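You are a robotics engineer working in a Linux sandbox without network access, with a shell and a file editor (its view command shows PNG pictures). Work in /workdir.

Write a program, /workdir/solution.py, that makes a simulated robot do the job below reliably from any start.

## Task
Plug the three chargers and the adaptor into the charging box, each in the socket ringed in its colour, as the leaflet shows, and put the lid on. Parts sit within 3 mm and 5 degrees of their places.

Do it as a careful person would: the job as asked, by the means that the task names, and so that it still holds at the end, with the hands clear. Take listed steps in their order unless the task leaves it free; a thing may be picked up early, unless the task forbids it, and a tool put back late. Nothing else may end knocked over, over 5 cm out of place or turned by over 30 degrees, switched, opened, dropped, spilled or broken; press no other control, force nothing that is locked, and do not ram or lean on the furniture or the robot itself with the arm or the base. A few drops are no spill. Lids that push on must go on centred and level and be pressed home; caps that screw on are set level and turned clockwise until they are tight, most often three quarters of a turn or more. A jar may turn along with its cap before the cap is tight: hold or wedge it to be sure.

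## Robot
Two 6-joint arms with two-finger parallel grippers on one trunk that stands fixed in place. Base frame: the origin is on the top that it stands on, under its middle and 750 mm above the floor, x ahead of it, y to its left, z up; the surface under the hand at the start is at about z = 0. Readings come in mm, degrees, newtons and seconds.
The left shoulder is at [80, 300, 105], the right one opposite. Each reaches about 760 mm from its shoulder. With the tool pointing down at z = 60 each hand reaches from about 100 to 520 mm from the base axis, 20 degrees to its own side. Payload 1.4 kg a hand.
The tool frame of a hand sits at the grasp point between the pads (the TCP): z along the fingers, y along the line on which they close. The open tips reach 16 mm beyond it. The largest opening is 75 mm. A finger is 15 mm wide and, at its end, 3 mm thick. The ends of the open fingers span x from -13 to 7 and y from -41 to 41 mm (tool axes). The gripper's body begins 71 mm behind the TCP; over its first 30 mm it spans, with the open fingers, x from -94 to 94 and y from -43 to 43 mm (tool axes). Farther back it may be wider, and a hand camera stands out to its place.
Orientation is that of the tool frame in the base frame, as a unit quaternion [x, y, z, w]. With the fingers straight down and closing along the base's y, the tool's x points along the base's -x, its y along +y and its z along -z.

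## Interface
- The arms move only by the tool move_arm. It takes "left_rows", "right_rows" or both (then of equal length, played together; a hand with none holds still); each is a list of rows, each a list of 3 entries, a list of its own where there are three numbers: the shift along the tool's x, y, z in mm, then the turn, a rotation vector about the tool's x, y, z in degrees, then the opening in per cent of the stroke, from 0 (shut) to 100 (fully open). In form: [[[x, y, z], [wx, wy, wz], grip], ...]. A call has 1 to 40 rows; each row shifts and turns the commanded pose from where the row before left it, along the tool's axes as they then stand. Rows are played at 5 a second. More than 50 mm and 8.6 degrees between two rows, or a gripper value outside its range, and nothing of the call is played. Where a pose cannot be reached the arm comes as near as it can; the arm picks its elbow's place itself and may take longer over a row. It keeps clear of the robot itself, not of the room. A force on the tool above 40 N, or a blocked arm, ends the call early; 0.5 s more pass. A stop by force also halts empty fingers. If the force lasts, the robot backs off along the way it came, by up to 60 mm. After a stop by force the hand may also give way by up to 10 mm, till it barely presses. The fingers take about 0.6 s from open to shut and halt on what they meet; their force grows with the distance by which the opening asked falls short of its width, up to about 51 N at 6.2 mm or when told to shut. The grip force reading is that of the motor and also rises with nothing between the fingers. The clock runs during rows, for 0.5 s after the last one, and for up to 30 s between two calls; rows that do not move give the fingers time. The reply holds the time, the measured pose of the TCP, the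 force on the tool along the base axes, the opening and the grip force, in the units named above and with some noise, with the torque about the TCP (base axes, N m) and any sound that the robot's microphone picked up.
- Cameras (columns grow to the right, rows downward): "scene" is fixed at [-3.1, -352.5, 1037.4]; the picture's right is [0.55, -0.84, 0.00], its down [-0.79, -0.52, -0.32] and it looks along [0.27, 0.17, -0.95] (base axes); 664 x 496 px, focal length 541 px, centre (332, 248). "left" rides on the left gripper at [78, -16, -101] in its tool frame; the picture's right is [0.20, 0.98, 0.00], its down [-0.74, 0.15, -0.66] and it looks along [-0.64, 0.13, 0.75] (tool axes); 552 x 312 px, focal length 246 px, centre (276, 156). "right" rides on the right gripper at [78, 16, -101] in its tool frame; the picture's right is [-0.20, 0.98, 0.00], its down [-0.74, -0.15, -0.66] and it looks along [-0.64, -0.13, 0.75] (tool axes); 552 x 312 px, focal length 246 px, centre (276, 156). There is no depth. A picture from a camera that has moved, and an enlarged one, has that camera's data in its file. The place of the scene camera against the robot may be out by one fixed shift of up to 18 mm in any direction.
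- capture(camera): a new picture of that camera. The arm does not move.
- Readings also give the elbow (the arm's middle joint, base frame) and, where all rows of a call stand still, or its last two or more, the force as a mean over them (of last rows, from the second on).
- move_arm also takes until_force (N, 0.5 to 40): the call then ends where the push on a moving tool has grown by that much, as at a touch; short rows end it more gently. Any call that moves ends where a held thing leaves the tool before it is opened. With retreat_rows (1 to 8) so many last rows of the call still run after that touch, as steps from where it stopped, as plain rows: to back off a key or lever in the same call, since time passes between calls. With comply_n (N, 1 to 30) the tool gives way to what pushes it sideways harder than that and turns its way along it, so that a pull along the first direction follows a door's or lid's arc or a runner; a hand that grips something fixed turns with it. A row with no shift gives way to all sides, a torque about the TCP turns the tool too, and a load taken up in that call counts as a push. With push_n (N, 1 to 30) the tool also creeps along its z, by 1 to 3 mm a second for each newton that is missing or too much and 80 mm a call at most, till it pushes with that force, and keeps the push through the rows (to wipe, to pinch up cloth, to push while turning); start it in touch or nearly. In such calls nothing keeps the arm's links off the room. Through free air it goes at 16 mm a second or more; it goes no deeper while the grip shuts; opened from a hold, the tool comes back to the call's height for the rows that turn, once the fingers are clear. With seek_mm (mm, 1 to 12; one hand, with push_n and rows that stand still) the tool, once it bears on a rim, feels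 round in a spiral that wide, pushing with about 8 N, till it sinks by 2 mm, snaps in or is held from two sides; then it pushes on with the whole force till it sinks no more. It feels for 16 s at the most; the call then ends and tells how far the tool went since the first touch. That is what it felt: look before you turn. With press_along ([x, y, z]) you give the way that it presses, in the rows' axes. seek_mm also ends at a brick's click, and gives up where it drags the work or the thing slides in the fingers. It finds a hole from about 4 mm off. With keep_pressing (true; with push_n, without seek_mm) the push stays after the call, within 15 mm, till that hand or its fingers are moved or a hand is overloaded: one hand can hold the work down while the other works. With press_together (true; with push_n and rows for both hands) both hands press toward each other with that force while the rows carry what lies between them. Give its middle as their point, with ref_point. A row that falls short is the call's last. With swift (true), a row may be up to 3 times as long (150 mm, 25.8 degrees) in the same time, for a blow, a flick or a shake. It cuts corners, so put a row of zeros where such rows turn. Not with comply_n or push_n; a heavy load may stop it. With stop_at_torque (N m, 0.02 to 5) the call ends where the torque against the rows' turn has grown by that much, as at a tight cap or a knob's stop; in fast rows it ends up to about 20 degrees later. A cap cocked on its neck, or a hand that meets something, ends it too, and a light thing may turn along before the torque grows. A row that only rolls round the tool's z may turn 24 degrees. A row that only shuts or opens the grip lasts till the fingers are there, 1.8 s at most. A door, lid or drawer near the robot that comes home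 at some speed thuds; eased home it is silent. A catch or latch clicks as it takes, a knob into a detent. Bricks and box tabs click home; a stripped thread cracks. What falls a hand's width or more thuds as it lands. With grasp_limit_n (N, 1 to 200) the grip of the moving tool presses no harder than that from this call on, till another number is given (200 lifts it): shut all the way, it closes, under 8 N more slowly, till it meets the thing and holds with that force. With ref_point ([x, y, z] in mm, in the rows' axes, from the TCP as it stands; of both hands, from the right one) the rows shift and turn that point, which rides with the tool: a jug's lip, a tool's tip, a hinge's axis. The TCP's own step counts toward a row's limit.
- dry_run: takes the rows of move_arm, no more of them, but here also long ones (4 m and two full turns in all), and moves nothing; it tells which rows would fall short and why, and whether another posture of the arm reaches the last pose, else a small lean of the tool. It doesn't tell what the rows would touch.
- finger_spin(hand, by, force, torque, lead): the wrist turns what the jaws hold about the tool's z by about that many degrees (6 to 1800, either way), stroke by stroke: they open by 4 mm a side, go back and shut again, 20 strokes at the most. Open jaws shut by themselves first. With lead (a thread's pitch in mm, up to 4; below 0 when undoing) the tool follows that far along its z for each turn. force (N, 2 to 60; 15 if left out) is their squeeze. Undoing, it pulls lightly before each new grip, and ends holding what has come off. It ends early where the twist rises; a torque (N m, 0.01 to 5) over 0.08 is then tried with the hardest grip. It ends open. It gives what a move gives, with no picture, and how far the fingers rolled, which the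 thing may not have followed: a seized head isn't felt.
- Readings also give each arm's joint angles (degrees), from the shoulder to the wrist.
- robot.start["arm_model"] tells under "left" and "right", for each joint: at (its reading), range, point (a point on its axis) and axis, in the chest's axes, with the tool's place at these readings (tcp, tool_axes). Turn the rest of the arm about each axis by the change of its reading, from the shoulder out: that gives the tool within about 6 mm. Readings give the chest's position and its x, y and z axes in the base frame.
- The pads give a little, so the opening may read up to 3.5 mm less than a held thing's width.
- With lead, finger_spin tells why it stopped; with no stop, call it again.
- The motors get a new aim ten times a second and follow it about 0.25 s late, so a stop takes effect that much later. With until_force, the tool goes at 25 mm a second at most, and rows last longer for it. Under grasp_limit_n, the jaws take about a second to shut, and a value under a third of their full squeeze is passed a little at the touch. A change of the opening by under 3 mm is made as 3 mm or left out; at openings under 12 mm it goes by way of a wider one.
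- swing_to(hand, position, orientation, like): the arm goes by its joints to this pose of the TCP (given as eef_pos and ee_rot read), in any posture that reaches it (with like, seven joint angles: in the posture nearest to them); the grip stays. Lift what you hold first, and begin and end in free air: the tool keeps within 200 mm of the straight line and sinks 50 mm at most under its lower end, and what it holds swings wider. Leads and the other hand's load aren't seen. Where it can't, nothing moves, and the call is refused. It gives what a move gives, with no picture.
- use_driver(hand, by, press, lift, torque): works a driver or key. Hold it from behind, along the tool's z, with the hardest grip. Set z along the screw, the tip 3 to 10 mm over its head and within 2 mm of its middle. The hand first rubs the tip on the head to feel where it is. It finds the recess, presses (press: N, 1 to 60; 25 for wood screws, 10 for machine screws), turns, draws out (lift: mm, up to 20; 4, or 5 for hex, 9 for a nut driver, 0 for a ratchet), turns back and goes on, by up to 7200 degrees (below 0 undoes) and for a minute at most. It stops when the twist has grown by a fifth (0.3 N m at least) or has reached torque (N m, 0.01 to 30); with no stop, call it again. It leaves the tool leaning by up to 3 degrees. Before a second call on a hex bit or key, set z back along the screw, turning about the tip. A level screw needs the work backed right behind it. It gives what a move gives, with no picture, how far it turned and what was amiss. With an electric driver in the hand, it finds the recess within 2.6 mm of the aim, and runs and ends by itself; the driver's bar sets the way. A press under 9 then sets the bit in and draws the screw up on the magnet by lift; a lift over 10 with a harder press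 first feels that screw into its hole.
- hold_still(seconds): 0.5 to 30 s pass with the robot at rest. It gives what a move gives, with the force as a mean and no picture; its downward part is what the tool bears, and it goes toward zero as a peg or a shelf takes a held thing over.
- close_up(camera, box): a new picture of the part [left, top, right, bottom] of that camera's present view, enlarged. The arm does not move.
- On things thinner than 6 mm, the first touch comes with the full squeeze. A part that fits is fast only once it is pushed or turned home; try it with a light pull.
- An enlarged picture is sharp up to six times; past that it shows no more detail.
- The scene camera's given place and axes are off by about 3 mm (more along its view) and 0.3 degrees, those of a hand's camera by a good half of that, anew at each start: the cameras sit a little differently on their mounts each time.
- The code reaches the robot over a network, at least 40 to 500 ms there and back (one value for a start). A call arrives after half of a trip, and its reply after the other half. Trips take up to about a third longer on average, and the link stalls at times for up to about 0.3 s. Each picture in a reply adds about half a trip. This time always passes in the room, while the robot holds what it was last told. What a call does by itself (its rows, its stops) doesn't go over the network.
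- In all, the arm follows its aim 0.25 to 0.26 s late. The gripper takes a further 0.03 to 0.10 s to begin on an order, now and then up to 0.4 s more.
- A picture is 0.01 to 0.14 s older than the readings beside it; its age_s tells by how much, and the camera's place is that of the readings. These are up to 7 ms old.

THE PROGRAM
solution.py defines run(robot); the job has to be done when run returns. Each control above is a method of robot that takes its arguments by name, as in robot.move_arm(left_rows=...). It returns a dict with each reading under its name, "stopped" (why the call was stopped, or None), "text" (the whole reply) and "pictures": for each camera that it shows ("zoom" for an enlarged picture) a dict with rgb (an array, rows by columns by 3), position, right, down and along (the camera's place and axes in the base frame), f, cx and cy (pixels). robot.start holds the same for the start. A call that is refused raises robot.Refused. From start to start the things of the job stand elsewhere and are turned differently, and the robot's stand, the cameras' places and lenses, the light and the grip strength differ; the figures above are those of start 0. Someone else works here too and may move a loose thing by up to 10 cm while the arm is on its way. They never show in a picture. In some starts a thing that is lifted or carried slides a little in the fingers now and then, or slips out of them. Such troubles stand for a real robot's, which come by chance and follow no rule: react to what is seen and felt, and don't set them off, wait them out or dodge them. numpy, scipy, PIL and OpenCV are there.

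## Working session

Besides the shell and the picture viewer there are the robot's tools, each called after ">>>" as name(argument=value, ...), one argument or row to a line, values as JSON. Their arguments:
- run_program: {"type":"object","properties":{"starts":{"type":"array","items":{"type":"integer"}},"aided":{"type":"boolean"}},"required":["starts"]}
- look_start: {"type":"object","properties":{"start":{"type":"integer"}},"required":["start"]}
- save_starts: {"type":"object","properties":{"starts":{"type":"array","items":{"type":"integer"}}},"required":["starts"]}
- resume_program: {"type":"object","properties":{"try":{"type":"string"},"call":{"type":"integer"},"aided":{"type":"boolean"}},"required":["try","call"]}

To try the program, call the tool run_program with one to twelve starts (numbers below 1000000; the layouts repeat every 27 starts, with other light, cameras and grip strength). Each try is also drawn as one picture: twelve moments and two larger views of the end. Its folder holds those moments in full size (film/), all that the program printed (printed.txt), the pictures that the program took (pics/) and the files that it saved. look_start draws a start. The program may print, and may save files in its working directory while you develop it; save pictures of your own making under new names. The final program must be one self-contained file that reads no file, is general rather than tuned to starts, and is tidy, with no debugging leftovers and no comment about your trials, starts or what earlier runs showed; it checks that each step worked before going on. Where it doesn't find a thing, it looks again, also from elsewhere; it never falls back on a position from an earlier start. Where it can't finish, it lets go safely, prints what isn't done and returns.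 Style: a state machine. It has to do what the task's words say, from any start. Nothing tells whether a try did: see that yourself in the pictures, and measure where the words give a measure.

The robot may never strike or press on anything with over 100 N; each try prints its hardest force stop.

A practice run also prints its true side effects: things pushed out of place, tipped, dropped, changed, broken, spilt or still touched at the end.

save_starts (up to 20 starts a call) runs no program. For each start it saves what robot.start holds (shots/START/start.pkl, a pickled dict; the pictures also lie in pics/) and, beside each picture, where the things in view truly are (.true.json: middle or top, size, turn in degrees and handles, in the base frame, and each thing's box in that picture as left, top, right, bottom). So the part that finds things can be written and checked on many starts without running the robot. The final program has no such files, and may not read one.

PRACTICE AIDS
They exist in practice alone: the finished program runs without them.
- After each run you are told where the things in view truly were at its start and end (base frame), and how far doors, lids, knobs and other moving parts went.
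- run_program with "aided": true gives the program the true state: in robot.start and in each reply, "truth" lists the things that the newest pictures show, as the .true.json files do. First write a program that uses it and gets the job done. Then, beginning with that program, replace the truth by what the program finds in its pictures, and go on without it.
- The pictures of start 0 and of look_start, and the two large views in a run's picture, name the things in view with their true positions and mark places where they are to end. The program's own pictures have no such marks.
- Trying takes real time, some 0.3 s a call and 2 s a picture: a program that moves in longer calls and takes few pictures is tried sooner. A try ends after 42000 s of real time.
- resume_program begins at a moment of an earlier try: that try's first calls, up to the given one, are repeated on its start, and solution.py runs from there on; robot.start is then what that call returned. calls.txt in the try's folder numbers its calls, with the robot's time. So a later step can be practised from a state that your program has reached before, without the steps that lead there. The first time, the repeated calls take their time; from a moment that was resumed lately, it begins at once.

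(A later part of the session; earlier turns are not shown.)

```bash
cd /workdir && cat src/70_job.py
```

```text
# ---------------------------------------------------------------- the job

class Job:
    """The state machine: each state is a method that returns the next state."""

    PATIENCE = 10  # setbacks with one part before the job is given up
    HARDEST_PUSH = 36.0

    def __init__(self, robot):
        self.link = Link(robot)
        self.arms = {side: Arm(self.link, side) for side in BASES}
        self.world = World(self.arms)
        self.eyes = Eyes(self.link, self.world)
        self.waiting = self.world.plugs + [self.world.lid]
        self.arm = self.grasp = self.station = self.plan = self.inspected_by = None
        self.shunned_grasps, self.shunned_stations, self.setbacks = [], [], 0
        self.unseen = self.lost_at = None

    @property
    def part(self):
        return self.waiting[0]

    # ------------------------------------------------------------ moves

    def move(self, arm, q):
        if joint_margin(q) < 0:
            raise Setback(f"the {arm.side} arm cannot reach its aim")
        arm.go(route(self.world, arm, q))

    def park(self, arm):
        if np.abs(arm.joints() - arm.home).max() > 0.1:
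            self.move(arm, arm.home)

    def travel(self, arm, q):
        """Move an arm through free air, with the other one out of its way."""
        for other in self.arms.values():
            if other is not arm:
                self.park(other)
        self.move(arm, q)

    def look_at(self, arm, targets, distances, near=None, clutter=CLUTTER):
        q, costs = viewpoints(self.world, arm, targets, distances, clutter)
        if not len(q):
            raise Setback(f"the {arm.side} arm finds no place to look from")
        near = arm.joints() if near is None else near
        self.travel(arm, q[np.argmin(costs + 0.5 * np.linalg.norm(q - near, axis=1))])

    def lift(self, arm, height):
        """Raise the tool straight up."""
        arm.go(in_rows(raised(arm, arm.joints(), arm.tool()[2, 3] + height)))

    def hand_for(self, where, above=0.0):
        """The tool's pose that puts what it holds some height above a pose."""
        return shift(z=above) @ where @ inverse(self.arm.in_hand)

    def let_go(self, spare, height):
        arm = self.arm
        arm.relax()
        arm.held.pose = arm.tool() @ arm.in_hand
        arm.set_opening(self.grasp.opening(spare))
        arm.held = None
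        self.lift(arm, height)

    # ------------------------------------------------------------ looking round

    def missing(self):
        world = self.world
        needed = [world.box, world.lid] + [world.holder] * bool(world.plugs) + world.plugs[::-1]
        return [thing for thing in needed if thing.pose is None]

    def lose(self, thing, what):
        self.lost_at, thing.pose = thing.centre(), None
        raise Setback(f"the {thing.name} part {what}")

    def look_round(self, camera):
        """Search one view for all that is missing; returns the view and the cells that it shows bare."""
        view = self.eyes.view(camera)

        def find(things):
            for thing in things:
                if fit := self.eyes.search(camera, view, thing, odd_poses=self.lost_at is not None):
                    thing.pose = self.eyes.grounded(fit)

        find([thing for thing in self.missing() if not isinstance(thing, Plug)])
        bare = self.world.table.note(view, self.eyes.others(None))
        find([thing for thing in self.missing() if isinstance(thing, Plug)])
        return view, bare

    def begin(self):
        self.eyes.register()
        return self.survey

    def survey(self):
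        """Look for what is missing with the scene camera, past the arms in several places."""
        self.unseen = np.ones(GRID.shape[:2], bool)
        for yaws in ((50, -20), (-25, 40), (90, 85)):
            for arm, yaw in zip(self.arms.values(), yaws):
                self.move(arm, arm.upright(yaw))
            self.unseen &= ~self.look_round("scene")[1]
            if not self.missing():
                return self.choose
        return self.sweep if self.world.box.pose is None else self.scout

    def sweep(self):
        """Look for the box with the hands' cameras, from high over the table."""
        for side, yaw in (("right", 5), ("right", 55), ("left", -55), ("left", -5), ("right", -30), ("left", 40)):
            arm = self.arms[side]
            self.travel(arm, arm.upright(yaw))
            if fit := self.eyes.search(side, self.eyes.view(side), self.world.box):
                self.world.box.pose = self.eyes.grounded(fit)
                return self.scout
        raise Setback("the box is not to be seen")

    def scout(self):
        """Look with the hands' cameras wherever no view has shown bare wood."""
        world = self.world
        near = world.box.centre() if self.lost_at is None else self.lost_at
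        reach = np.min([np.linalg.norm(GRID - base, axis=-1) for base in BASES.values()], 0)
        worth = (reach < 640) * (GRID[..., 0] > 0) * np.exp(-(np.linalg.norm(GRID - near, axis=-1) / 320) ** 2)
        for _ in range(12):
            if not self.missing():
                return self.choose
            wanted = ndimage.binary_opening(self.unseen & (world.table.room(GRID) > 10), iterations=2)
            cell = np.unravel_index(ndimage.gaussian_filter(wanted * worth, 40 / CELL).argmax(), worth.shape)
            around = np.linalg.norm(GRID - GRID[cell], axis=-1)
            targets = GRID[(around < 70) & wanted][::23] + (0, 0, 38)
            self.unseen &= around > 35
            for arm in sorted(self.arms.values(), key=lambda arm: np.linalg.norm(GRID[cell] - BASES[arm.side])):
                if len(targets) and len(viewpoints(world, arm, targets, (240, 300), 60)[0]):
                    self.calibrate(arm)
                    self.look_at(arm, targets, (240, 300), clutter=60)
                    view, bare = self.look_round(arm.side)
                    seen = in_sight(view, 20) & (np.linalg.norm(GRID - view.eye, axis=-1) < 380)
                    for wall in world.box.solids()[:4]:
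                        seen[seen] &= ~wall.hides(view.eye, GRID[seen] + (0, 0, 20), 0.0)
                    self.unseen &= ~bare & ~ndimage.binary_erosion(seen, iterations=5)
                    break
        if self.missing():
            for thing in self.missing():
                thing.not_at = []
            raise Setback("not found: " + ", ".join(thing.name for thing in self.missing()))
        return self.choose

    def calibrate(self, arm):
        """Learn the arm's errors from views of the box in very different postures."""
        box = self.world.box
        rings = carry(box.pose, [(0, y, STRIP_TOP) for y in SOCKETS.values()])
        tried = []
        while len(arm.sightings) < 6:
            q, costs = viewpoints(self.world, arm, rings, (190, 230, 280, 340))
            if len(tried) - len(arm.sightings) == 4 or not len(q):
                arm.forget()
                self.lose(box, f"is not made out by the {arm.side} hand's camera")
            novelty = np.min([np.linalg.norm((q - seen) * (1.5, 1.5, 1.5, 1, 1.5, 0.6), axis=1) for seen in tried], 0) if tried else 0
            tried.append(q[np.argmin(0.5 * costs - novelty + 0.1 * np.linalg.norm(q - arm.joints(), axis=1))])
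            self.travel(arm, tried[-1])
            fit = self.eyes.fit(arm.side, self.eyes.view(arm.side), box, box.pose, 0.1, 0.1).scatter(4000).polish()
            if fit.merit > Eyes.SURE - 0.1:
                arm.calibrate(box.pose @ inverse(fit.pose) @ fit.view.pose)

    def follow(self, thing, shifts, turns, near=None):
        """Bring a thing's pose up to date in the hand's camera, if it is still there."""
        fit = self.eyes.track(self.arm.side, thing, (shifts, shifts, 0.3), (0.3, 0.3, turns), near)
        if fit.merit < Eyes.PLAUSIBLE - 0.05:
            self.lose(thing, "is not where it was")
        thing.pose = fit.pose

    # ------------------------------------------------------------ taking a part

    def choose(self):
        """Plan the way of the next part, and pick the arm that takes it."""
        if not self.waiting:
            return self.finish
        if self.missing():
            return self.survey
        if self.arm and self.arm.held:
            return self.bring
        for with_table in (False, True):
            self.plan = Regrasps(self.world, self.part, with_table)
            cost, self.arm, self.grasp = self.plan.first_grasp(self.shunned_grasps)
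            if cost < 11:
                break
        if not np.isfinite(cost):
            raise Setback(f"there is no way to take the {self.part.name} part")
        if self.inspected_by is not self.arm:
            return self.inspect
        return self.sight_box if self.part is self.world.lid else self.take

    def inspect(self):
        """Look at the part from close by."""
        arm, part, holder = self.arm, self.part, self.world.holder
        self.calibrate(arm)
        arm.set_opening(STROKE)
        near = arm.solve(part.pose @ self.grasp.frame)
        if part is self.world.lid:
            self.look_at(arm, part.solids()[1].corners()[1::2], (240, 290), near)
            self.follow(part, 6, 2)
        else:
            corners = part.solids()[0].corners()
            tips = carry(part.pose, [(s * PIN_SPACING / 2, 0, 3 - PIN_LENGTH) for s in (-1, 1)])
            self.look_at(arm, np.vstack([corners[np.argsort(corners[:, 2])[4:]], tips]), (160, 190, 230), near, 10)
            if min(block.distance(part.centre()) for block in holder.solids()) < 70:
                self.follow(holder, 5, 1.5, part.centre())
            fit = self.eyes.identify(arm.side, part, part.centre(), odd_poses=True)
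            if fit.merit < Eyes.SURE - 0.08:
                fit = self.eyes.search(arm.side, self.eyes.view(arm.side), part, odd_poses=True)
            if fit is None or fit.merit < Eyes.SURE - 0.08:
                part.not_at.append(part.centre())
                self.lose(part, "is not where it was")
            part.pose = fit.pose
        self.inspected_by = arm
        return self.choose

    def sight_box(self):
        """The lid will hide the box: measure it beforehand, from the posture that puts the lid on."""
        _, station = self.plan.next_station(self.arm, self.grasp)
        if station.final:
            hover = shift(z=25) @ station.pose @ self.grasp.frame
            self.travel(self.arm, self.arm.solve(shift(z=20) @ hover))
            self.arm.settle(hover, 1.5, 2, 8)
            self.follow(self.world.box, 2, 0.5)
        return self.take

    def take(self):
        arm, part, grasp = self.arm, self.part, self.grasp
        self.inspected_by = None
        self.shunned_grasps.append((arm.side, grasp.frame))
        tool = part.pose @ grasp.frame
        room = self.world.room(arm, arm.solve(tool), grasp.opening(4.5), [part])[0][0]
        arm.set_opening(grasp.opening(np.clip(2 + room / 2, 3.5, 10)))
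        height = max(25, part.corners()[:, 2].max() + 10 - carry(tool, (0, 0, FINGER_TIP))[2])
        self.travel(arm, arm.solve(shift(z=height) @ tool))
        self.follow(part, 2, 2)
        arm.settle(shift(z=height) @ part.pose @ grasp.frame, 1.2)
        goal = shift(z=1.5) @ part.pose @ grasp.frame
        if arm.line(goal, 5, until_force=14) or arm.tool()[2, 3] > goal[2, 3] + 11:
            raise Setback(f"the fingers met something at the {part.name} part")
        self.follow(part, 1, 1)
        arm.settle(part.pose @ grasp.frame, 1.2, 2)
        arm.in_hand = inverse(grasp.squared(inverse(part.pose) @ arm.tool()))
        arm.set_opening(0)
        if not -5 < arm.width() - grasp.width < 2.5:
            raise Setback(f"the fingers did not close on the {part.name} part")
        arm.held = part
        self.lift(arm, 35)
        self.check_hold()
        self.shunned_grasps.pop()
        return self.bring

    def check_hold(self, view=None):
        """Make sure that the arm still holds its part, and measure how; returns whether it has slid."""
        arm = self.arm
        part, before = arm.held, arm.in_hand
        if arm.width() < self.grasp.width - 7:
            arm.held, part.pose = None, arm.tool() @ before
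            self.lose(part, "has slipped out")
        if view is None:
            corners = part.corners(arm.tool() @ before)
            view = self.eyes.view(arm.side, np.vstack([corners + 10, corners - 10]))
        fit = self.eyes.held(arm, view, 1.0, 2.0)
        if fit.merit < Eyes.SURE:
            wider = self.eyes.held(arm, view, 5.0, 12.0)
            fit = wider if wider.merit > fit.merit + 0.05 else fit
        if fit.merit > Eyes.PLAUSIBLE - 0.1:
            arm.in_hand = inverse(arm.tool()) @ fit.pose
        distance, angle = gap(before, arm.in_hand)
        return distance > 4 or angle > 5

    # ------------------------------------------------------------ putting it down

    def bring(self):
        """Choose where the held part goes next."""
        grasp = Grasp(inverse(self.arm.in_hand), self.grasp.width)
        for with_table in (False, True):
            self.plan = Regrasps(self.world, self.part, with_table)
            cost, self.station = self.plan.next_station(self.arm, grasp, self.shunned_stations)
            if cost < 10:
                break
        if not np.isfinite(cost):
            raise Setback(f"there is no place to take the {self.part.name} part to")
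        return {"socket": self.insert, "rim": self.cover}.get(self.station.kind, self.set_down)

    def set_down(self):
        """Stand the held plug in the holder's slot, or lay the held part on the table."""
        arm, part, holder, where = self.arm, self.part, self.world.holder, self.station.pose
        in_holder = self.station.kind == "holder"
        if in_holder:
            place = inverse(holder.pose) @ where
            spot = carry(where, list(itertools.product((-25, 25), (-12, 12), (1,))))
            self.look_at(arm, spot, (180, 210, 250), arm.solve(self.hand_for(where)))
            self.follow(holder, 6, 1.5)
            where = holder.pose @ place
        self.shunned_stations.append(where)
        self.travel(arm, arm.solve(self.hand_for(where, PIN_LENGTH + 14)))
        if self.check_hold():
            self.shunned_stations.pop()
            return self.bring
        if in_holder:
            fit = self.eyes.track(arm.side, holder, (1, 1, 0.1), (0.1, 0.1, 0.3), where[:3, 3])
            if fit.merit > Eyes.PLAUSIBLE - 0.1:
                holder.pose = fit.pose
            where = holder.pose @ place
        arm.settle(self.hand_for(where, PIN_LENGTH + 5), 0.8)
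        arm.line(self.hand_for(where, -5), 2.5, until_force=8)
        if (arm.tool() @ arm.in_hand)[2, 3] > where[2, 3] + 8:
            raise Setback(f"the {part.name} part met something on its way down")
        self.shunned_stations.pop()
        self.let_go(4.5, 45)
        part.pose = where
        return self.choose

    def aim(self, seat):
        """Measure the held plug and the box in one picture; returns the plug's height over its seat."""
        arm, box = self.arm, self.world.box
        body = arm.held.solids(arm.tool() @ arm.in_hand)[0]
        around = np.vstack([body.corners(), carry(box.pose @ seat, Block((-75, -35, 0), (75, 35, 0)).corners())])
        view = self.eyes.view(arm.side, around)
        self.check_hold(view)
        fit = self.eyes.fit(arm.side, view, box, box.pose, (1.5, 1.5, 0.1), (0.1, 0.1, 0.4)).scatter(900).polish()
        if fit.merit < Eyes.PLAUSIBLE - 0.1:
            self.lose(box, "is not where it was")
        box.pose = fit.pose
        return (inverse(box.pose @ seat) @ arm.tool() @ arm.in_hand)[2, 3]

    def insert(self):
        """Bring the pins into their holes by sight."""
        arm, box = self.arm, self.world.box
        seat, before = inverse(box.pose) @ self.station.pose, arm.in_hand
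        self.travel(arm, arm.solve(self.hand_for(box.pose @ seat, PIN_LENGTH + 55)))
        self.aim(seat)
        if gap(before, arm.in_hand)[1] > 5:
            return self.bring
        arm.settle(self.hand_for(box.pose @ seat, PIN_LENGTH + 52), 1.5, 2)
        arm.settle(self.hand_for(box.pose @ seat, PIN_LENGTH + 22), 1.0, 2, 8)
        heights = (12, 6, 2)
        for aside in ((0, 0), (0, 0), (0, 1.5), (0, -1.5), (1.5, 0), (-1.5, 0)):
            for height in heights:
                self.aim(seat)
                arm.settle(self.hand_for(box.pose @ seat @ shift(*aside), PIN_LENGTH + height), 0.8, 3, 5)
            self.link.sounds = ""
            arm.line(self.hand_for(box.pose @ seat @ shift(*aside)), 3, until_force=10)
            if self.aim(seat) < PIN_LENGTH - 3:
                return self.push_home
            self.lift(arm, 18)
            heights = (6, 2)
        raise Setback(f"the {self.part.name} plug does not find its holes")

    def bear_down(self, hardest, sound):
        """Push the held part straight down, ever harder, till a sound is heard; then ease off."""
        arm = self.arm
        rest, lead, force = arm.aimed, push_lead(arm.joints(), arm.in_hand[:3, 3]), 0.0
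        while sound not in self.link.sounds and arm.push() < hardest - 2 and force < 1.7 * hardest:
            force += min(8, 1.2 * (hardest - arm.push()))
            if arm.steer(rest + force * lead, 4):
                return
        arm.steer(rest, 6)

    def push_home(self):
        """Push the plug till it snaps in, straightening it between tries."""
        arm, plug, box = self.arm, self.part, self.world.box
        seat = inverse(box.pose) @ self.station.pose
        for lean in (None, turn("x", 2), turn("x", -2), turn("y", 2), turn("y", -2)):
            if lean is not None:
                arm.line(self.hand_for(box.pose @ seat @ lean), 3)
            self.bear_down(self.HARDEST_PUSH, "snap")
            if "snap" in self.link.sounds:
                break
        self.let_go(2.5, 70)
        plug.pose = box.pose @ seat
        fit = self.eyes.track(arm.side, plug, (0.5, 0.5, 4), 1.0)
        print("   seated?", "snap" in self.link.sounds, offset(plug.pose, fit.pose)[:3])
        self.world.plugged_in(plug, seat)
        return self.next_part

    def cover(self):
        """Lower the lid onto the box and press it home."""
        arm, lid, where = self.arm, self.part, self.station.pose
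        self.travel(arm, arm.solve(self.hand_for(where, 45)))
        if self.check_hold():
            return self.bring
        arm.settle(self.hand_for(where, 25), 1.5, 2, 8)
        self.check_hold()
        arm.settle(self.hand_for(where, LID_LIP + 8), 0.6, 4, 5)
        self.link.sounds = ""
        arm.line(self.hand_for(where, -3), 3, until_force=10)
        print("   lid down", offset(where, arm.tool() @ arm.in_hand))
        self.bear_down(25, "click")
        print("   lid pressed", offset(where, arm.tool() @ arm.in_hand), self.link.sounds)
        self.let_go(8, 60)
        lid.pose = where
        return self.next_part

    def next_part(self):
        self.waiting.pop(0)
        self.shunned_grasps, self.shunned_stations, self.setbacks = [], [], 0
        return self.choose

    # ------------------------------------------------------------ setbacks and the end

    def recover(self, setback):
        """The state that follows a setback."""
        self.setbacks += 1
        self.inspected_by = None
        if self.setbacks <= self.PATIENCE:
            return self.withdraw
        print(f"Giving up: {setback}.")
        return self.give_up if self.setbacks == self.PATIENCE + 1 else self.report

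    def withdraw(self):
        """Get the hands clear of whatever they were at."""
        for arm in self.arms.values():
            arm.relax()
            if arm.held is None and arm.opening == 0:
                arm.set_opening(max(arm.width(), self.grasp.width) + 9)
            self.lift(arm, max(0, 130 - arm.tool()[2, 3]))
            if arm.held is not None:
                self.check_hold()
        return self.choose

    def give_up(self):
        """Lay down what is in the hand."""
        arm = self.arm
        if arm and arm.held:
            plan = Regrasps(self.world, self.part, with_table=True)
            plan.remaining = np.array([np.inf if station.final else 0 for station in plan.stations])
            cost, station = plan.next_station(arm, Grasp(inverse(arm.in_hand), self.grasp.width))
            if np.isfinite(cost):
                self.travel(arm, arm.solve(self.hand_for(station.pose, 35)))
            lowest = arm.held.corners(arm.tool() @ arm.in_hand)[:, 2].min()
            arm.line(shift(z=-lowest - 5) @ arm.tool(), 4, until_force=6)
            self.let_go(4.5, 60)
        return self.finish

    def finish(self):
        for arm in self.arms.values():
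            self.park(arm)
        return self.report

    def report(self):
        if self.waiting:
            print("Not done: " + ", ".join(f"the {part.name} part" for part in self.waiting) + ".")
        return None


def run(robot):
    job = Job(robot)
    state = job.begin
    while state:
        try:
            state = state()
        except Setback as setback:
            state = job.recover(setback)
```

```bash
cd /workdir && cat dev/tail.py dev/resume.sh dev/log.sh dev/fake.py dev/plantest.py dev/truth.py dev/showlog.py dev/mont.py; ls runs; ls runs/019_start1 | head -80
```

```text
# ======================================================= dev hooks
import pickle as _pk, time as _time, traceback as _tb, functools as _ft, os as _os
np.set_printoptions(precision=1,suppress=True,linewidth=200)
_NAMES={'blue':'blue charger','black':'black charger','pink':'pink charger','grey':'grey adaptor','box':'charging box','holder':'charger holder','lid':'charging box lid'}
_S=dict(truth={},calls=0,job=None,log=[],n=0,state='',fits=[],pic=None)
def _true(thing):
    t=_S['truth'].get(_NAMES.get(thing.name))
    if t is None: return None
    if isinstance(thing,Plug): return np.array(t['centre'])
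    return np.array(t['centre'])*[1,1,0]
def _mid(thing,P): return carry(P,(thing.middle[0],0,(thing.size[2]-19)/2)) if isinstance(thing,Plug) else P[:3,3]
def _log(*a): _S['log'].append(f"[{_S['calls']}] "+' '.join(str(x) for x in a))
class _Robot:
    def __init__(s,r): s.r=r; s.start=r.start; s.Refused=r.Refused; s.note(r.start)
    def note(s,rep):
        for t in rep.get('truth') or []: _S['truth'][t['name']]=t
    def __getattr__(s,n):
        def f(**k):
            rep=getattr(s.r,n)(**k); _S['calls']+=1; s.note(rep)
            if n=='move_arm':
                o={a:b for a,b in k.items() if 'rows' not in a}; side='left' if 'left_rows' in k else 'right'
                txt=[l for l in rep['text'].split('\n') if not l.startswith(('left','right','chest','clock'))]
                if rep['stopped'] or o or txt or abs(rep[side+'_wrist_force'][2])>9: _log('   move',o,np.array(rep[side+'_wrist_force']),np.array(rep[side+'_ft_torque'])*10,txt)
            return rep
        return f
def _draw(f,tag):
    v=f.view; im=v.rgb.clip(0,255).astype(np.uint8); im=cv2.resize(im,None,fx=1.5,fy=1.5,interpolation=cv2.INTER_CUBIC)
    for p,w in zip((f.sketch.pixels+.5)*1.5-.5,f.sketch.weights): cv2.circle(im,tuple((p*16).clip(-1e6,1e6).astype(int).tolist()),15,(0,255,0) if w>.5 else (255,255,0),-1,cv2.LINE_AA,4)
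    cv2.imwrite(f'f{_S["calls"]:03d}_{tag}.jpg',im[:,:,::-1],[1,88])
def _ev(f):
    k=f.sketch; P=f.pose[None]; w,st=k.strength(P,0,slice(None)); x=''
    if isinstance(f.thing,Plug): n,ps=f.pins(); x=f' ha{k.likeness(P,[k.halo])[0]:.2f} pin{n:.0f}/{ps:.2f}'
    return f'm{f.merit:.2f} sh{w[0]/k.whole:.2f} st{st[0]:.2f} li{k.likeness(P,k.patches)[0]:.2f}'+x
def _report(f,tag):
    if f is None: _log(' ',tag,'none'); return
    if getattr(f,'told',0): return
    f.told=1; t=_true(f.thing); e='' if t is None else _mid(f.thing,f.pose)-t; o=offset(f.start,f.pose)
    _log(' ',tag,f.thing.name,_ev(f),'moved',o[:3],np.degrees(o[3:]),'err',e,*(['true',_S['truth'][_NAMES[f.thing.name]]['centre'],_S['truth'][_NAMES[f.thing.name]].get('tilt')] if f.held and t is not None else []))
    _draw(f,f'{tag}_{f.thing.name}')
    v=f.view; _S['fits'].append(dict(call=_S['calls'],tag=tag,name=f.thing.name,pic=v.picture,cam=v.pose,wood=v.wood0,fingers=v.fingers,balls=v.balls0,start=f.start,doubt=f.doubt.parts,others=[(b.half,b.radius,b.frame) for b in f.others],held=f.held,pose=f.pose,truth=_S['truth'].get(_NAMES.get(f.thing.name))))
_vi=View.__init__
def _vinit(s,picture,camera,wood,fingers=(),balls=()):
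    _vi(s,picture,camera,wood,fingers,balls); s.picture={k:picture[k] for k in('rgb','f','cx','cy')}; s.wood0=wood; s.balls0=balls
View.__init__=_vinit
_depth=[0]
def _wrap(cls,name,after):
    old=getattr(cls,name)
    @_ft.wraps(old)
    def new(s,*a,**k):
        _depth[0]+=1
        try: r=old(s,*a,**k)
        finally: _depth[0]-=1
        after(s,r,*a); return r
    setattr(cls,name,new)
_wrap(Eyes,'identify',lambda s,r,*a:_report(r,'identify'))
_wrap(Fit,'polish',lambda s,r,*a:_depth[0]==0 and _report(r,'held' if r.held else 'fit'))
def _settled(s,r,goal,*a):
    o=offset(s.tool(),goal); _log('   settle',o[:3],np.degrees(o[3:]))
_old_settle=Arm.settle
def _settle(s,goal,*a,**k):
    c=_S['calls']; _old_settle(s,goal,*a,**k); o=offset(s.tool(),goal); _log('   settle',_S['calls']-c,o[:3],np.degrees(o[3:]))
Arm.settle=_settle
_old_cal=Arm.calibrate
def _cal(s,c):
    before=offset(s.tool(),c@inverse(s.mount())); _old_cal(s,c); _log('   cal',np.degrees(s.joints()).round(),'pre',before[:3],np.degrees(before[3:]))
    if len(s.sightings)==6: _log('   errors',np.degrees(s.errors[:6]),s.errors[6:9],np.degrees(s.errors[9:12]),s.errors[12:],'res',np.array([gap(s.tool(q)@s.mount(),c) for q,c in s.sightings]).T.tolist().__repr__()[:0],np.array([gap(s.tool(q)@s.mount(),c) for q,c in s.sightings]).max(0))
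Arm.calibrate=_cal
def _tilt(T): return round(math.degrees(math.atan2(T[2,0],-T[2,2])))
_print=print
def print(*a,**k): _log(*a); _print(*a,**k) if str(a[0])[0]!=' ' else None
import io as _io, zlib as _z, base64 as _b64
_SNAP=None
class _P(_pk.Pickler):
    def persistent_id(s,o):
        if isinstance(o,_Robot): return 'robot'
        if isinstance(o,type) and o.__module__==Job.__module__: return o.__name__
def _snap(job,n):
    b=_io.BytesIO(); _P(b).dump((job,n,_S['calls'],_S['truth'])); open(f'snap_{_S["calls"]:03d}_{n}.bin','wb').write(_z.compress(b.getvalue()))
def _unsnap(data,robot):
    class U(_pk.Unpickler):
        def persistent_load(s,i): return robot if i=='robot' else globals()[i]
    return U(_io.BytesIO(_z.decompress(data))).load()
def run(robot):
    t0=_time.time(); robot=_Robot(robot)
    if _SNAP:
        job,n,_S['calls'],_S['truth']=_unsnap(_b64.b64decode(_SNAP),robot); state=getattr(job,n)
    else: job=Job(robot); state=job.begin
    _S['job']=job
    try:
        while state:
            n=state.__name__; x=''
            if n=='take': x=f'{job.part.name} {job.arm.side} w{job.grasp.width} tilt {_tilt(job.part.pose@job.grasp.frame)} q{np.degrees(job.arm.solve(job.part.pose@job.grasp.frame)).round()}'
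            if n in('set_down','insert','cover'): x=f'{job.station.kind} {job.station.pose[:3,3].round()} tilt {_tilt(job.hand_for(job.station.pose))} q{np.degrees(job.arm.solve(job.hand_for(job.station.pose))).round()}'
            _snap(job,n); _log('==',n,x,f"t={job.link.readings['clock']:.0f} real={_time.time()-t0:.0f}")
            try: state=state()
            except Setback as setback:
                _log('!! SETBACK',setback); _print('setback',n,setback,end='; '); state=job.recover(setback)
    except Exception: _log(_tb.format_exc()); _print(_tb.format_exc()[-300:])
    finally:
        open('log.txt','w').write('\n'.join(_S['log'])+'\n'); _pk.dump(_S['fits'],open('fits.pkl','wb'))
#!/bin/bash
# usage: dev/resume.sh runs/010_start1/snap_048_insert.bin [extra.py] -> builds solution.py that resumes from this snapshot
cd /workdir; echo "_SNAP='$(base64 -w0 $1)'" > /tmp/snap.py; shift; ./build.sh dev/tail.py /tmp/snap.py "$@"
#!/bin/bash
# usage: dev/log.sh [run dir or ''] [egrep pattern]
cd /workdir; R=${1:-$(ls -d runs/* | tail -1)}; egrep "${2:-.}" $R/log.txt | tr -s ' ' | cut -c1-${W:-210}
import sys,json,pickle,time; sys.path.insert(0,'/workdir/dev')
import sol; from sol import *
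np.set_printoptions(precision=1,suppress=True,linewidth=170)
from truth import *
class FakeTable:
    def __init__(s): pass
    def room(s,p):
        far=np.where(p[...,1]>s.leaf[1]-210-40,s.leaf[0]-100,700)
        return np.minimum((far+.42*p[...,2]-p[...,0])*.92,p[...,1]-(s.box[1]-570))
    def is_bare(s,p): return True
    def bare_spots(s,r): return np.array([(x,y) for x in range(0,600,20) for y in range(int(s.box[1])-500,int(s.box[1])+300,20)],float)
sol.TableMap=FakeTable
class FL:
    def __init__(s,st): s.readings=dict(st)
def setq(arm,q):
    T=pose(None,BASES[arm.side])@link_frames(q)[3]; arm.link.readings[arm.side+'_eef_pos']=T[:3,3]; arm.link.readings[arm.side+'_ee_rot']=Rotation.from_matrix(T[:3,:3]).as_quat(); arm.aimed=q
def tilt(T): return round(math.degrees(math.atan2(T[2,0],-T[2,2])))
def setup(s):
    st=pickle.load(open(f'/workdir/shots/{s}/start.pkl','rb')); link=FL(st); arms={a:Arm(link,a) for a in BASES}; w=World(arms)
    th=load_truth(s); set_world(w,th); w.table.box=th['charging box']['centre']; w.table.leaf=th.get('leaflet0',{'centre':[w.table.box[0]+320,w.table.box[1]+50]})['centre']
    for a in arms.values(): setq(a,a.home)
    return w,arms
from fake import *
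for s in map(int,sys.argv[1:]):
    w,arms=setup(s)
    out=f'{s} by{w.table.box[1]:.0f}:'; t0=time.time()
    for p in w.plugs+[w.lid]:
        if p.pose is None: out+=f' |{p.name[:3]} ?'; continue
        out+=f' |{p.name[:3]}'
        for k in range(5):
            r=Regrasps(w,p,False); c,arm,g=r.first_grasp()
            if c>11: r=Regrasps(w,p,True); c,arm,g=r.first_grasp()
            if not np.isfinite(c): out+=' NONE'; p.pose=w.seats(p)[0]; break
            c2,stn=r.next_station(arm,g)
            out+=(f'({c:.0f})' if k==0 else '')+f" {arm.side[0].upper()}{'' if p is w.lid else 'W' if g.width==p.size[0] else 'T'}{tilt(p.pose@g.frame)}>{stn.kind[0]}{tilt(stn.pose@g.frame)}"; p.pose=stn.pose
            if stn.final: break
    print(out,f'{time.time()-t0:.0f}s',flush=True)
import json,numpy as np
from sol import *
NAMES={'blue':'blue charger','black':'black charger','pink':'pink charger','grey':'grey adaptor'}
def index_truth(lst,th=None):
    th={} if th is None else th
    for t in lst:
        n=t['name']
        if n=='leaflet': n='leaflet0' if ('leaflet0' not in th or t['centre'][1]<=th['leaflet0']['centre'][1]) else 'leaflet1'
        th[n]=t
    return th
def load_truth(s):
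    th={}
    for c in ['scene','left','right']: index_truth(json.load(open(f'/workdir/shots/{s}/pics/000_{c}.true.json'))['things'],th)
    if 'leaflet0' in th and th['leaflet0']['centre'][1]>th['charging box']['centre'][1]+300: del th['leaflet0']
    return th
def plug_truth(p,t):
    return pose(None,t['centre'])@turn('z',t['yaw'])@turn('x',t['tilt'])@shift(-p.middle[0],0,-(p.size[2]-19)/2)
def set_world(w,th):
    for thing,n,d in ((w.box,'charging box',90),(w.holder,'charger holder',90),(w.lid,'charging box lid',0)):
        if n in th: thing.pose=standing(*th[n]['centre'][:2],th[n]['yaw']+d)
    for p in w.plugs:
        if NAMES[p.name] in th: p.pose=plug_truth(p,th[NAMES[p.name]])
import sys,pickle,cv2,numpy as np
def mont(ims,ncol,w,h,out='/workdir/view/a.png',labels=None):
    cells=[]
    for k,i in enumerate(ims):
        s=min(w/i.shape[1],h/i.shape[0]); i=cv2.resize(np.ascontiguousarray(i),None,fx=s,fy=s,interpolation=cv2.INTER_AREA)
        c=np.zeros((h,w,3),np.uint8); c[:i.shape[0],:i.shape[1]]=i[:h,:w,::-1]
        if labels: cv2.putText(c,str(labels[k]),(3,12),0,.42,(0,0,255),1)
        cells.append(c)
    while len(cells)%ncol: cells.append(cells[0]*0)
    cv2.imwrite(out,np.vstack([np.hstack(cells[i:i+ncol]) for i in range(0,len(cells),ncol)]))
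import sys,cv2,numpy as np
out=sys.argv[1]; ncol=int(sys.argv[2]); sc=float(sys.argv[3]); fs=sys.argv[4:]
ims=[cv2.imread(f) for f in fs]
h=max(i.shape[0] for i in ims); w=max(i.shape[1] for i in ims)
cells=[]
for f,i in zip(fs,ims):
    c=np.zeros((h,w,3),np.uint8); c[:i.shape[0],:i.shape[1]]=i
    c=cv2.resize(c,None,fx=sc,fy=sc,interpolation=cv2.INTER_AREA if sc<1 else cv2.INTER_CUBIC)
    cv2.putText(c,f.split('/')[-1][:-4],(4,14),0,0.5,(0,0,255),1); cells.append(c)
while len(cells)%ncol: cells.append(np.zeros_like(cells[0]))
cv2.imwrite(out,np.vstack([np.hstack(cells[i:i+ncol]) for i in range(0,len(cells),ncol)]))
003_start4
004_start4
005_start4
006_start4
007_start3
008_start7
009_start0
009_start1
009_start2
010_start1
011_start1
012_start1
013_start1
014_start1
015_start1
016_start1
017_start1
018_start1
019_start1
calls.txt
f001_fit_feet.jpg
f005_fit_box.jpg
f006_fit_lid.jpg
f007_fit_holder.jpg
f008_fit_holder.jpg
f009_fit_holder.jpg
f010_identify_grey.jpg
f011_identify_grey.jpg
f012_identify_grey.jpg
f013_identify_pink.jpg
f014_identify_black.jpg
f015_identify_black.jpg
f016_identify_black.jpg
f017_identify_black.jpg
f018_identify_blue.jpg
f020_fit_box.jpg
f023_fit_box.jpg
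f025_fit_box.jpg
f027_fit_box.jpg
f029_fit_box.jpg
f031_fit_box.jpg
f034_fit_holder.jpg
f035_identify_blue.jpg
f038_fit_blue.jpg
f044_fit_blue.jpg
f048_held_blue.jpg
f050_fit_box.jpg
f050_held_blue.jpg
f054_fit_box.jpg
f054_held_blue.jpg
f058_fit_box.jpg
f058_held_blue.jpg
f062_fit_box.jpg
f062_held_blue.jpg
f067_fit_box.jpg
f067_held_blue.jpg
f077_fit_blue.jpg
f080_identify_black.jpg
f083_fit_black.jpg
f089_fit_black.jpg
f097_identify_black.jpg
f098_identify_black.jpg
f099_identify_black.jpg
f100_identify_black.jpg
f103_identify_black.jpg
f106_fit_black.jpg
f111_fit_black.jpg
f119_identify_black.jpg
f120_identify_black.jpg
f121_identify_black.jpg
f122_identify_black.jpg
f125_identify_black.jpg
f128_fit_black.jpg
f131_fit_black.jpg
f139_identify_black.jpg
f140_identify_black.jpg
f141_identify_black.jpg
f142_identify_black.jpg
film
film.png
fits.pkl
log.txt
pics
printed.txt
snap_000_begin.bin
snap_001_survey.bin
snap_018_choose.bin
snap_018_inspect.bin
snap_035_choose.bin
snap_035_take.bin
snap_048_bring.bin
snap_048_insert.bin
snap_067_push_home.bin
snap_077_choose.bin
snap_077_inspect.bin
snap_077_next_part.bin
snap_080_choose.bin
snap_080_take.bin
snap_089_withdraw.bin
```

```bash
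cd /workdir && dev/log.sh runs/019_start1 | sed -n 28,110p
```

```text
[29] fit box m0.69 sh0.65 st0.89 li0.94 moved [-0.3 0.4 -0.6] [0.3 0.2 0.1] err [ 0.1 0.9 -0.6]
[29] cal [ 37. 1. 14. 64. 19. 114.] pre [-0.1 0.2 0.6] [-0.3 -0.2 -0.1]
[31] fit box m0.66 sh0.67 st0.86 li0.90 moved [1.2 2.8 1.1] [ 0.2 -0. -0. ] err [1.7 3.3 1.1]
[31] cal [ 72. -8. 1. 79. -13. 42.] pre [-1.1 -2.2 -0.9] [-0.2 0. 0. ]
[31] errors [-0.2 0.6 0.7 2.1 0.9 -1. ] [12.9 -1.2 -2.7] [-0.4 -0.9 -0. ] [-0.4 0.3 -0.4] res [1.4 0.3]
[34] fit holder m0.46 sh0.58 st0.80 li0.64 moved [ 9.3 -0.5 1.1] [-0.7 -0. 0. ] err [ 3.7 -0.6 1.1]
[35] identify blue m0.71 sh0.56 st0.98 li0.93 ha0.04 pin0/0.00 moved [ 0.4 0.2 -1.4] [ 0.5 -0.3 -0.4] err [ 0.8 -0.1 -2.1]
[35] == choose t=75 real=68
[35] == take blue right w34 tilt -13 q[ 7. 27. -5. 65. 13. -88.] t=75 real=69
[38] fit blue m0.63 sh0.56 st0.92 li0.86 ha0.04 pin0/0.00 moved [-0.7 0.9 -0.1] [-0. 0.1 0.1] err [ 0.1 0.7 -2.3]
[42] settle 4 [1.9 0.7 3.6] [-0. -0.7 0.3]
[43] move {'until_force': 14} [ 1.1 -0.3 -0.9] [-0.2 -0.2 0.1] []
[44] fit blue m0.65 sh0.56 st0.92 li0.88 ha0.04 pin0/0.00 moved [ 0.5 -0.3 0.7] [-0. -0. 0.1] err [ 0.6 0.4 -1.5]
[45] settle 1 [-0.6 -0.6 -0.7] [-0.1 0.4 0.3]
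[48] held blue m0.56 sh0.77 st0.80 li0.74 ha0.00 pin11/0.18 moved [-0.3 1.3 -0.1] [1.5 0.5 0. ] err [ 0.5 1.6 -1.1] true [458.0, -253.0, 67.0] 0
[48] == bring t=94 real=82
[48] == insert socket [270. 68. 35.] tilt -12 q[ 61. 32. -17. 65. -11. 61.] t=94 real=83
[50] held blue m0.67 sh0.79 st0.85 li0.86 ha0.00 pin15/0.25 moved [ 0.2 -0.3 -0.3] [-0.2 1.3 0.2] err [ 2.4 0.7 -1.1] true [268.0, 68.0, 122.0] 1
[50] fit box m0.68 sh0.60 st0.92 li0.89 moved [0.1 0.7 0.1] [ 0. 0. -0.1] err [0.5 1.2 0.1]
[52] settle 2 [ 0.2 -0. 2.3] [ 0.1 -0.1 0.3]
[53] settle 1 [ 0.1 -0.1 -1.9] [-0.1 0.2 0. ]
[54] held blue m0.70 sh0.80 st0.86 li0.90 ha0.00 pin16/0.33 moved [-0.7 -0.1 0.2] [-0.3 2.4 -0.2] err [1.1 1.3 0.3] true [269.0, 68.0, 85.0] 0
[54] fit box m0.68 sh0.52 st0.95 li0.93 moved [-0.2 0.1 0.9] [ 0. -0. 0.1] err [0.4 1.3 1. ]
[57] settle 3 [0.4 0. 1.5] [ 0.1 0.2 -0.3]
[58] held blue m0.68 sh0.75 st0.85 li0.90 ha0.00 pin17/0.52 moved [ 0.1 0.4 -0.3] [0.8 0.3 0.1] err [ 2. 1.5 -0.6] true [268.0, 68.0, 73.0] 3
[58] fit box m0.64 sh0.45 st0.95 li0.90 moved [ 0.1 0.3 -0. ] [ 0. -0. 0.] err [0.5 1.6 1. ]
[61] settle 3 [-0.3 -0.2 -2.1] [-0.2 0.5 0. ]
[62] held blue m0.67 sh0.73 st0.85 li0.90 ha0.00 pin17/0.51 moved [ 0.2 0.1 -0.2] [0.3 0.2 0.1] err [ 1. 1.8 -0.9] true [270.0, 68.0, 71.0] 3
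[62] fit box m0.65 sh0.45 st0.95 li0.91 moved [-0.7 0. -0.6] [-0.1 0.1 0. ] err [-0.1 1.6 0.4]
[65] settle 3 [ 0.2 -1.3 3.4] [ 0.3 0. -0.1]
[66] move {'until_force': 10} [0. 2.6 4.7] [-1.2 0.4 0.2] []
[67] held blue m0.68 sh0.67 st0.88 li0.89 ha0.00 pin0/0.00 moved [-0.5 -0.3 -0. ] [-0.4 0.7 -0.1] err [ 2.1 1.4 -1.5] true [268.0, 68.0, 55.0] 4
[67] fit box m0.53 sh0.30 st0.93 li0.88 moved [ 0.4 -0.3 -0. ] [ 0. 0.2 -0.1] err [0.3 1.3 0.4]
[67] == push_home t=123 real=114
[69] move {} [ 0.8 0.4 16.6] [-0.5 0.8 1.1] []
[70] move {} [ 0.9 0.5 21.9] [-0.2 0.9 1.9] []
[71] move {} [ 0.6 0. 27.5] [0.7 0.7 2. ] []
[72] move {} [ 2.8 3.3 35.2] [2.8 0.4 1.5] ['heard: snap']
[77] fit blue m0.59 sh0.60 st0.95 li0.76 ha0.14 pin0/0.00 moved [-0.2 0.9 -0.8] [-0.2 0.3 -0.4] err [ 0. 1.4 -0.8]
[77] seated? True [-0.2 0.9 -0.8]
[77] == next_part t=142 real=134
[77] == choose t=142 real=134
[77] == inspect t=142 real=135
[80] identify black m0.58 sh0.99 st0.88 li0.83 ha0.32 pin48/0.84 moved [ 0.6 -0.7 -1.2] [ 0. 0.1 -2.4] err [-0.1 -0.4 -1.7]
[80] == choose t=148 real=140
[80] == take black right w40 tilt -44 q[ 67. -4. 50. 5. 27. -29.] t=148 real=141
[83] fit black m0.57 sh0.72 st0.92 li0.70 ha0.12 pin0/0.00 moved [-1.2 3.7 2.1] [ 0. -0.1 1.6] err [-1. 3.4 0.4]
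[87] settle 4 [ 0.2 -0.5 0.3] [-0.1 -0.1 -0.3]
[88] move {'until_force': 14} [0.3 0.3 1.6] [0. 0. 0.1] []
[89] fit black m0.19 sh0.48 st0.67 li0.32 ha0.07 pin0/0.00 moved [ 0.1 -0.8 0.3] [ 0.2 -0. -0.7] err [-1. 2.6 0.7]
[89] !! SETBACK the black part is not where it was
[89] == withdraw t=165 real=150
[93] == choose t=173 real=155
[93] == survey t=173 real=155
[97] identify black m-0.06 sh0.57 st0.39 li0.95 ha0.58 pin0/0.00 moved [-0.6 -1.6 -1. ] [-0. 0.7 0.5] err [-99.1 221.5 9.1]
[98] identify black m-0.10 sh0.61 st0.44 li0.98 ha0.67 pin0/0.00 moved [-0.6 -2. 1.8] [0.9 1.2 0.4] err [ -95.5 -283.8 -2. ]
[99] identify black m0.13 sh0.96 st0.55 li0.92 ha0.35 pin42/0.34 moved [0.3 1.1 4.4] [-0.1 -1.5 4.3] err [191.7 401. 7.5]
[100] identify black m0.55 sh1.00 st0.89 li0.91 ha0.48 pin48/0.86 moved [ 0.9 -0.4 -8.8] [-0.5 -0.3 -1. ] err [ 0.6 -0.2 -8.1]
[100] == choose t=179 real=173
[100] == inspect t=179 real=174
[103] identify black m0.61 sh1.00 st0.94 li0.87 ha0.33 pin48/0.88 moved [-0.9 -0.4 -0.1] [-2.1 1.9 0.6] err [-0.9 -0.8 -2.3]
[103] == choose t=197 real=180
[103] == take black right w40 tilt -41 q[ 68. -2. 46. 10. 26. -29.] t=197 real=181
[106] fit black m0.41 sh0.72 st0.73 li0.70 ha0.13 pin0/0.00 moved [0.4 2.7 2.8] [ 0.2 -0.2 -0.3] err [-0.5 1.9 0.5]
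[109] settle 3 [ 0.2 -0.6 -1.9] [-0.1 0.2 -0.1]
[110] move {'until_force': 14} [-0.2 -0.1 1.7] [-0.4 -0.1 -0.3] []
[111] fit black m0.28 sh0.56 st0.78 li0.45 ha0.21 pin0/0.00 moved [ 0.9 -0.5 -0.6] [ 0. -0.1 0.7] err [ 0.5 1.4 -0.1]
[111] !! SETBACK the black part is not where it was
[111] == withdraw t=214 real=191
[115] == choose t=221 real=195
[115] == survey t=221 real=195
[119] identify black m-0.05 sh0.60 st0.47 li0.95 ha0.59 pin0/0.00 moved [-0.2 0.7 -0.2] [-2.4 -0.5 -0.4] err [-99.8 223.4 4.5]
[120] identify black m-0.10 sh0.61 st0.44 li0.98 ha0.67 pin0/0.00 moved [-0.6 -1.9 1.5] [1. 1.2 0.4] err [ -95.5 -283.9 -2.2]
[121] identify black m0.08 sh0.95 st0.51 li0.86 ha0.35 pin40/0.30 moved [-0.8 -1. 3.4] [-0.1 -0.2 -1.9] err [194.4 407.5 -7.8]
[122] identify black m0.56 sh1.00 st0.89 li0.91 ha0.47 pin48/0.86 moved [ 0.9 -0.4 -8.8] [-0.5 -0.3 -1. ] err [ 0.6 -0.2 -8.1]
[122] == choose t=228 real=215
[122] == inspect t=228 real=218
[125] identify black m0.63 sh1.00 st0.91 li0.84 ha0.30 pin48/0.88 moved [ 0.1 0.1 -1.3] [-0.5 0.2 -2.2] err [-1.1 -0.3 -2.1]
[125] == choose t=249 real=225
[125] == take black right w40 tilt -43 q[ 67. -3. 48. 7. 27. -29.] t=249 real=229
[128] fit black m0.55 sh0.72 st0.91 li0.67 ha0.12 pin0/0.00 moved [-0. 3.3 2.7] [ 0.4 -0.3 1.6] err [-0.8 3.1 0.6]
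[129] settle 1 [ 0.2 -0.4 0.1] [-0.3 0.3 -0.2]
[130] move {'until_force': 14} [0.6 1.2 1.1] [-0.2 0.3 0.6] []
```

View /workdir/runs/019_start1/film.png

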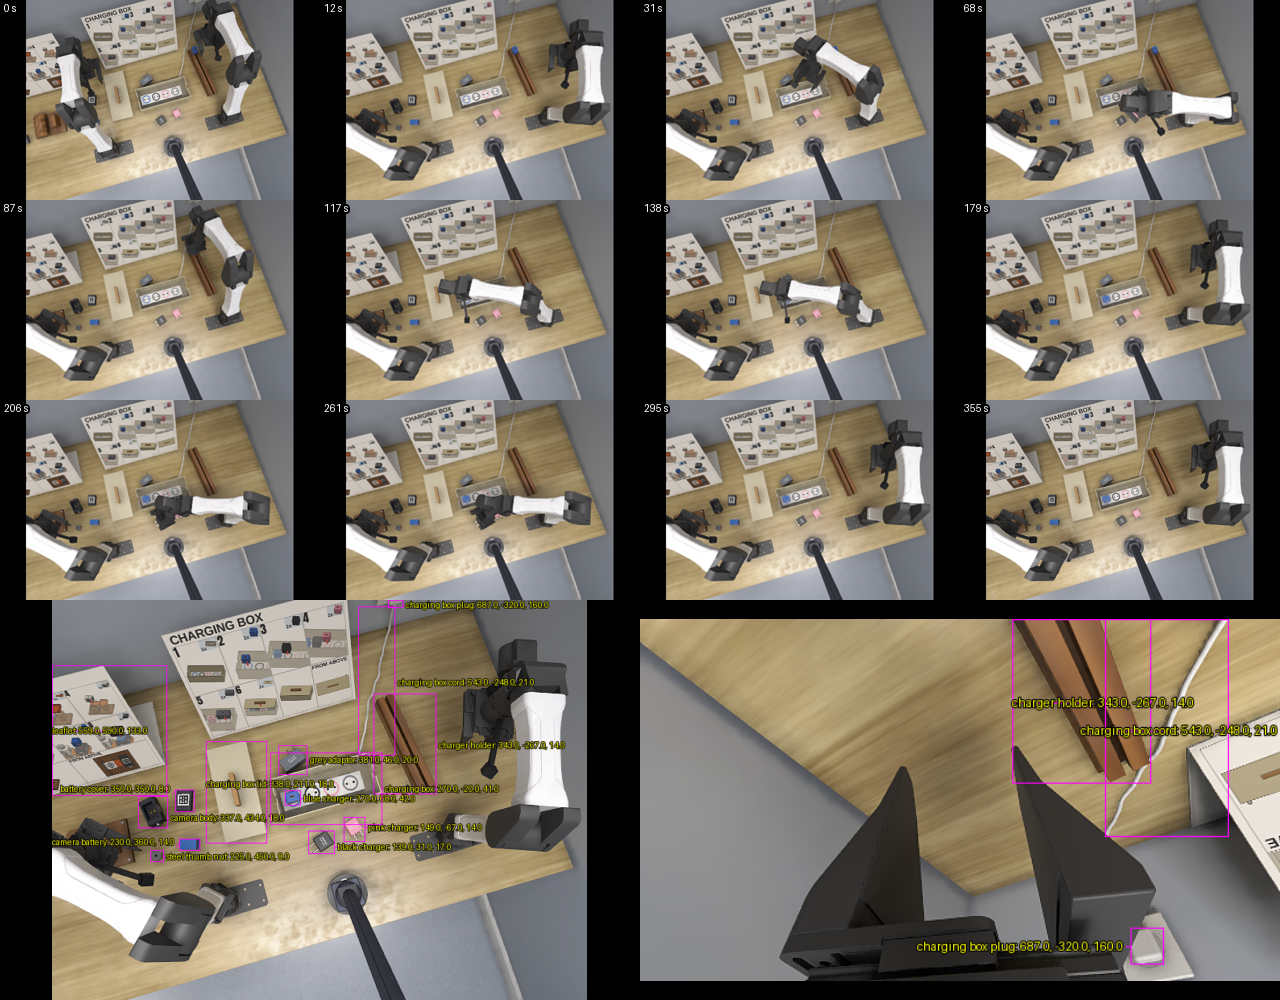

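```bash
cd /workdir && python3 dev/mont.py view/m.png 2 0.7 runs/019_start1/f083_fit_black.jpg runs/019_start1/f089_fit_black.jpg runs/019_start1/f111_fit_black.jpg runs/019_start1/f067_held_blue.jpg; cat dev/vt.py dev/t2.py dev/why.py
```

```text
import sys,json,pickle,time; sys.path.insert(0,'/workdir/dev')
import sol; from sol import *
from truth import *
from showlog import mont
np.set_printoptions(precision=2,suppress=True,linewidth=170)
if not hasattr(sol,'TableMap'): sol.TableMap=lambda:None
class FL:
    def __init__(s,st): s.readings=dict(st)
def campose(p): return pose(Rotation.from_matrix(np.c_[p['right'],p['down'],p['along']]).as_matrix(),p['position'])
def draw(f,im=None,crop=True,scale=2,col=(0,255,0)):
    v=f.view; im=cv2.resize(v.rgb.clip(0,255).astype(np.uint8),None,fx=scale,fy=scale,interpolation=cv2.INTER_CUBIC) if im is None else im
    P=(f.sketch.pixels+.5)*scale-.5
    for p,w in zip(P,f.sketch.weights): cv2.circle(im,tuple((p*16).clip(-1e6,1e6).astype(int).tolist()),14,col if w>.5 else (255,255,0),-1,cv2.LINE_AA,4)
    if crop and len(P):
        a=np.maximum(P.min(0)-25,0).astype(int); b=np.maximum((P.max(0)+25).astype(int),a+10); c=im[a[1]:b[1],a[0]:b[0]]
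        if c.size: im=c
    return im
from vt import *
class R:
    def __init__(s,st): s.start=st
class SL:
    """offline link: zooms are upsampled crops"""
    def __init__(s,st): s.robot=R(st); s.readings=dict(st); s.pics=st['pictures']
    def picture(s,cam,box=None):
        p=s.pics[cam]
        if box is None: return p
        h,w=p['rgb'].shape[:2]; k=min(w/(box[2]-box[0]),2.5)
        im=cv2.resize(p['rgb'][box[1]:box[3],box[0]:box[2]],None,fx=k,fy=k,interpolation=cv2.INTER_CUBIC)
        return dict(rgb=im,f=p['f']*k,cx=(p['cx']-box[0])*k,cy=(p['cy']-box[1])*k)
if __name__=='__main__':
  maps=[]
  for s in map(int,sys.argv[1:]):
    st=pickle.load(open(f'/workdir/shots/{s}/start.pkl','rb')); link=SL(st); w=World({a:Arm(link,a) for a in BASES}); eyes=Eyes(link,w)
    tw=World({}); set_world(tw,load_truth(s)); t0=time.time(); v=eyes.view('scene'); out=f'{s}:'
    for t,tt in zip([w.box,w.holder,w.lid]+w.plugs,[tw.box,tw.holder,tw.lid]+tw.plugs):
        if t is w.plugs[0]: w.table.note(v,eyes.others(None))
        f=eyes.search('scene',v,t) if t not in w.plugs else None
        if f is None: out+=f' {t.name[:4]} -'; continue
        t.pose=f.pose; d,a=min((gap(f.pose,tt.pose@turn('z',k)) for k in (0,180)),key=lambda g:g[1])
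        out+=f' {t.name[:4]} {f.merit:.2f}'+('' if d<35 and a<10 else f'!!({d:.0f},{a:.0f})')
    print(out,f'{time.time()-t0:.0f}s far',w.table.far[[int((y+1000)/4) for y in tw.box.pose[1,3]+np.array([-200,-100,0,100,200])]].astype(int)-int(tw.box.pose[0,3]),'side',int(w.table.side-tw.box.pose[1,3]),flush=True)
    m=np.dstack([w.table.bare*200,w.table.bare*120+w.table.plain*100,w.table.plain*200]).astype(np.uint8); m[np.abs(w.table.room(GRID))<3]=(0,255,0); maps.append(m[::-1,::-1])
  mont(maps,3,475,225,labels=sys.argv[1:])
from fake import *
import cv2
cells=[]
for s,n in [(2,'black'),(8,'pink'),(12,'blue'),(15,'black'),(15,'pink'),(17,'pink'),(20,'pink'),(21,'black'),(24,'pink'),(25,'blue'),(25,'pink')]:
    w,arms=setup(s); p=[p for p in w.plugs if p.name==n][0]
    for o in w.plugs[:w.plugs.index(p)]: o.pose=w.socket(o)
    G=plug_grasps(p); best=[]
    for arm in arms.values():
        T=p.pose@np.array([g.frame for g in G]); q=arm.solve(T); m=np.minimum(joint_margin(q),joint_margin(arm.solve(shift(z=35)@T)))
        for k in np.flatnonzero((m>1)&(np.abs(T[:,2,1])<.4)&(T[:,2,2]<-.6)):
            r,h=w.room(arm,q[k],G[k].opening(5),[p])
            P,R=arm.balls(q[k],G[k].opening(5)); D=np.array([b.distance(P[0,:-6])-R[:-6] for b in w.solids([p])]); i,j=np.unravel_index(D.argmin(),D.shape)
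            best.append((round(min(r[0],h[0]),1),arm.side,tilt(T[k]),round(m[k]),round(D.min(),1),'blk',w.solids([p])[i].frame[:3,3].round().tolist(),'ball',carry(inverse(T[k]),P[0,j]).round().tolist()))
    print(s,n,max(best) if best else None)
    im=np.full((330,330,3),255,np.uint8); c=p.centre()
    for b in w.solids():
        uv=((c[:2]-b.corners()[:,:2])[:,::-1]*1.1+165).astype(np.int32); cv2.polylines(im,[cv2.convexHull(uv)],True,(0,0,0))
    cv2.putText(im,f'{s} {n}',(5,15),0,.5,(0,0,255)); cells.append(im)
cells.append(cells[0]*0)
cv2.imwrite('/workdir/view/a.png',np.vstack([np.hstack(cells[i:i+4]) for i in (0,4,8)]))
```

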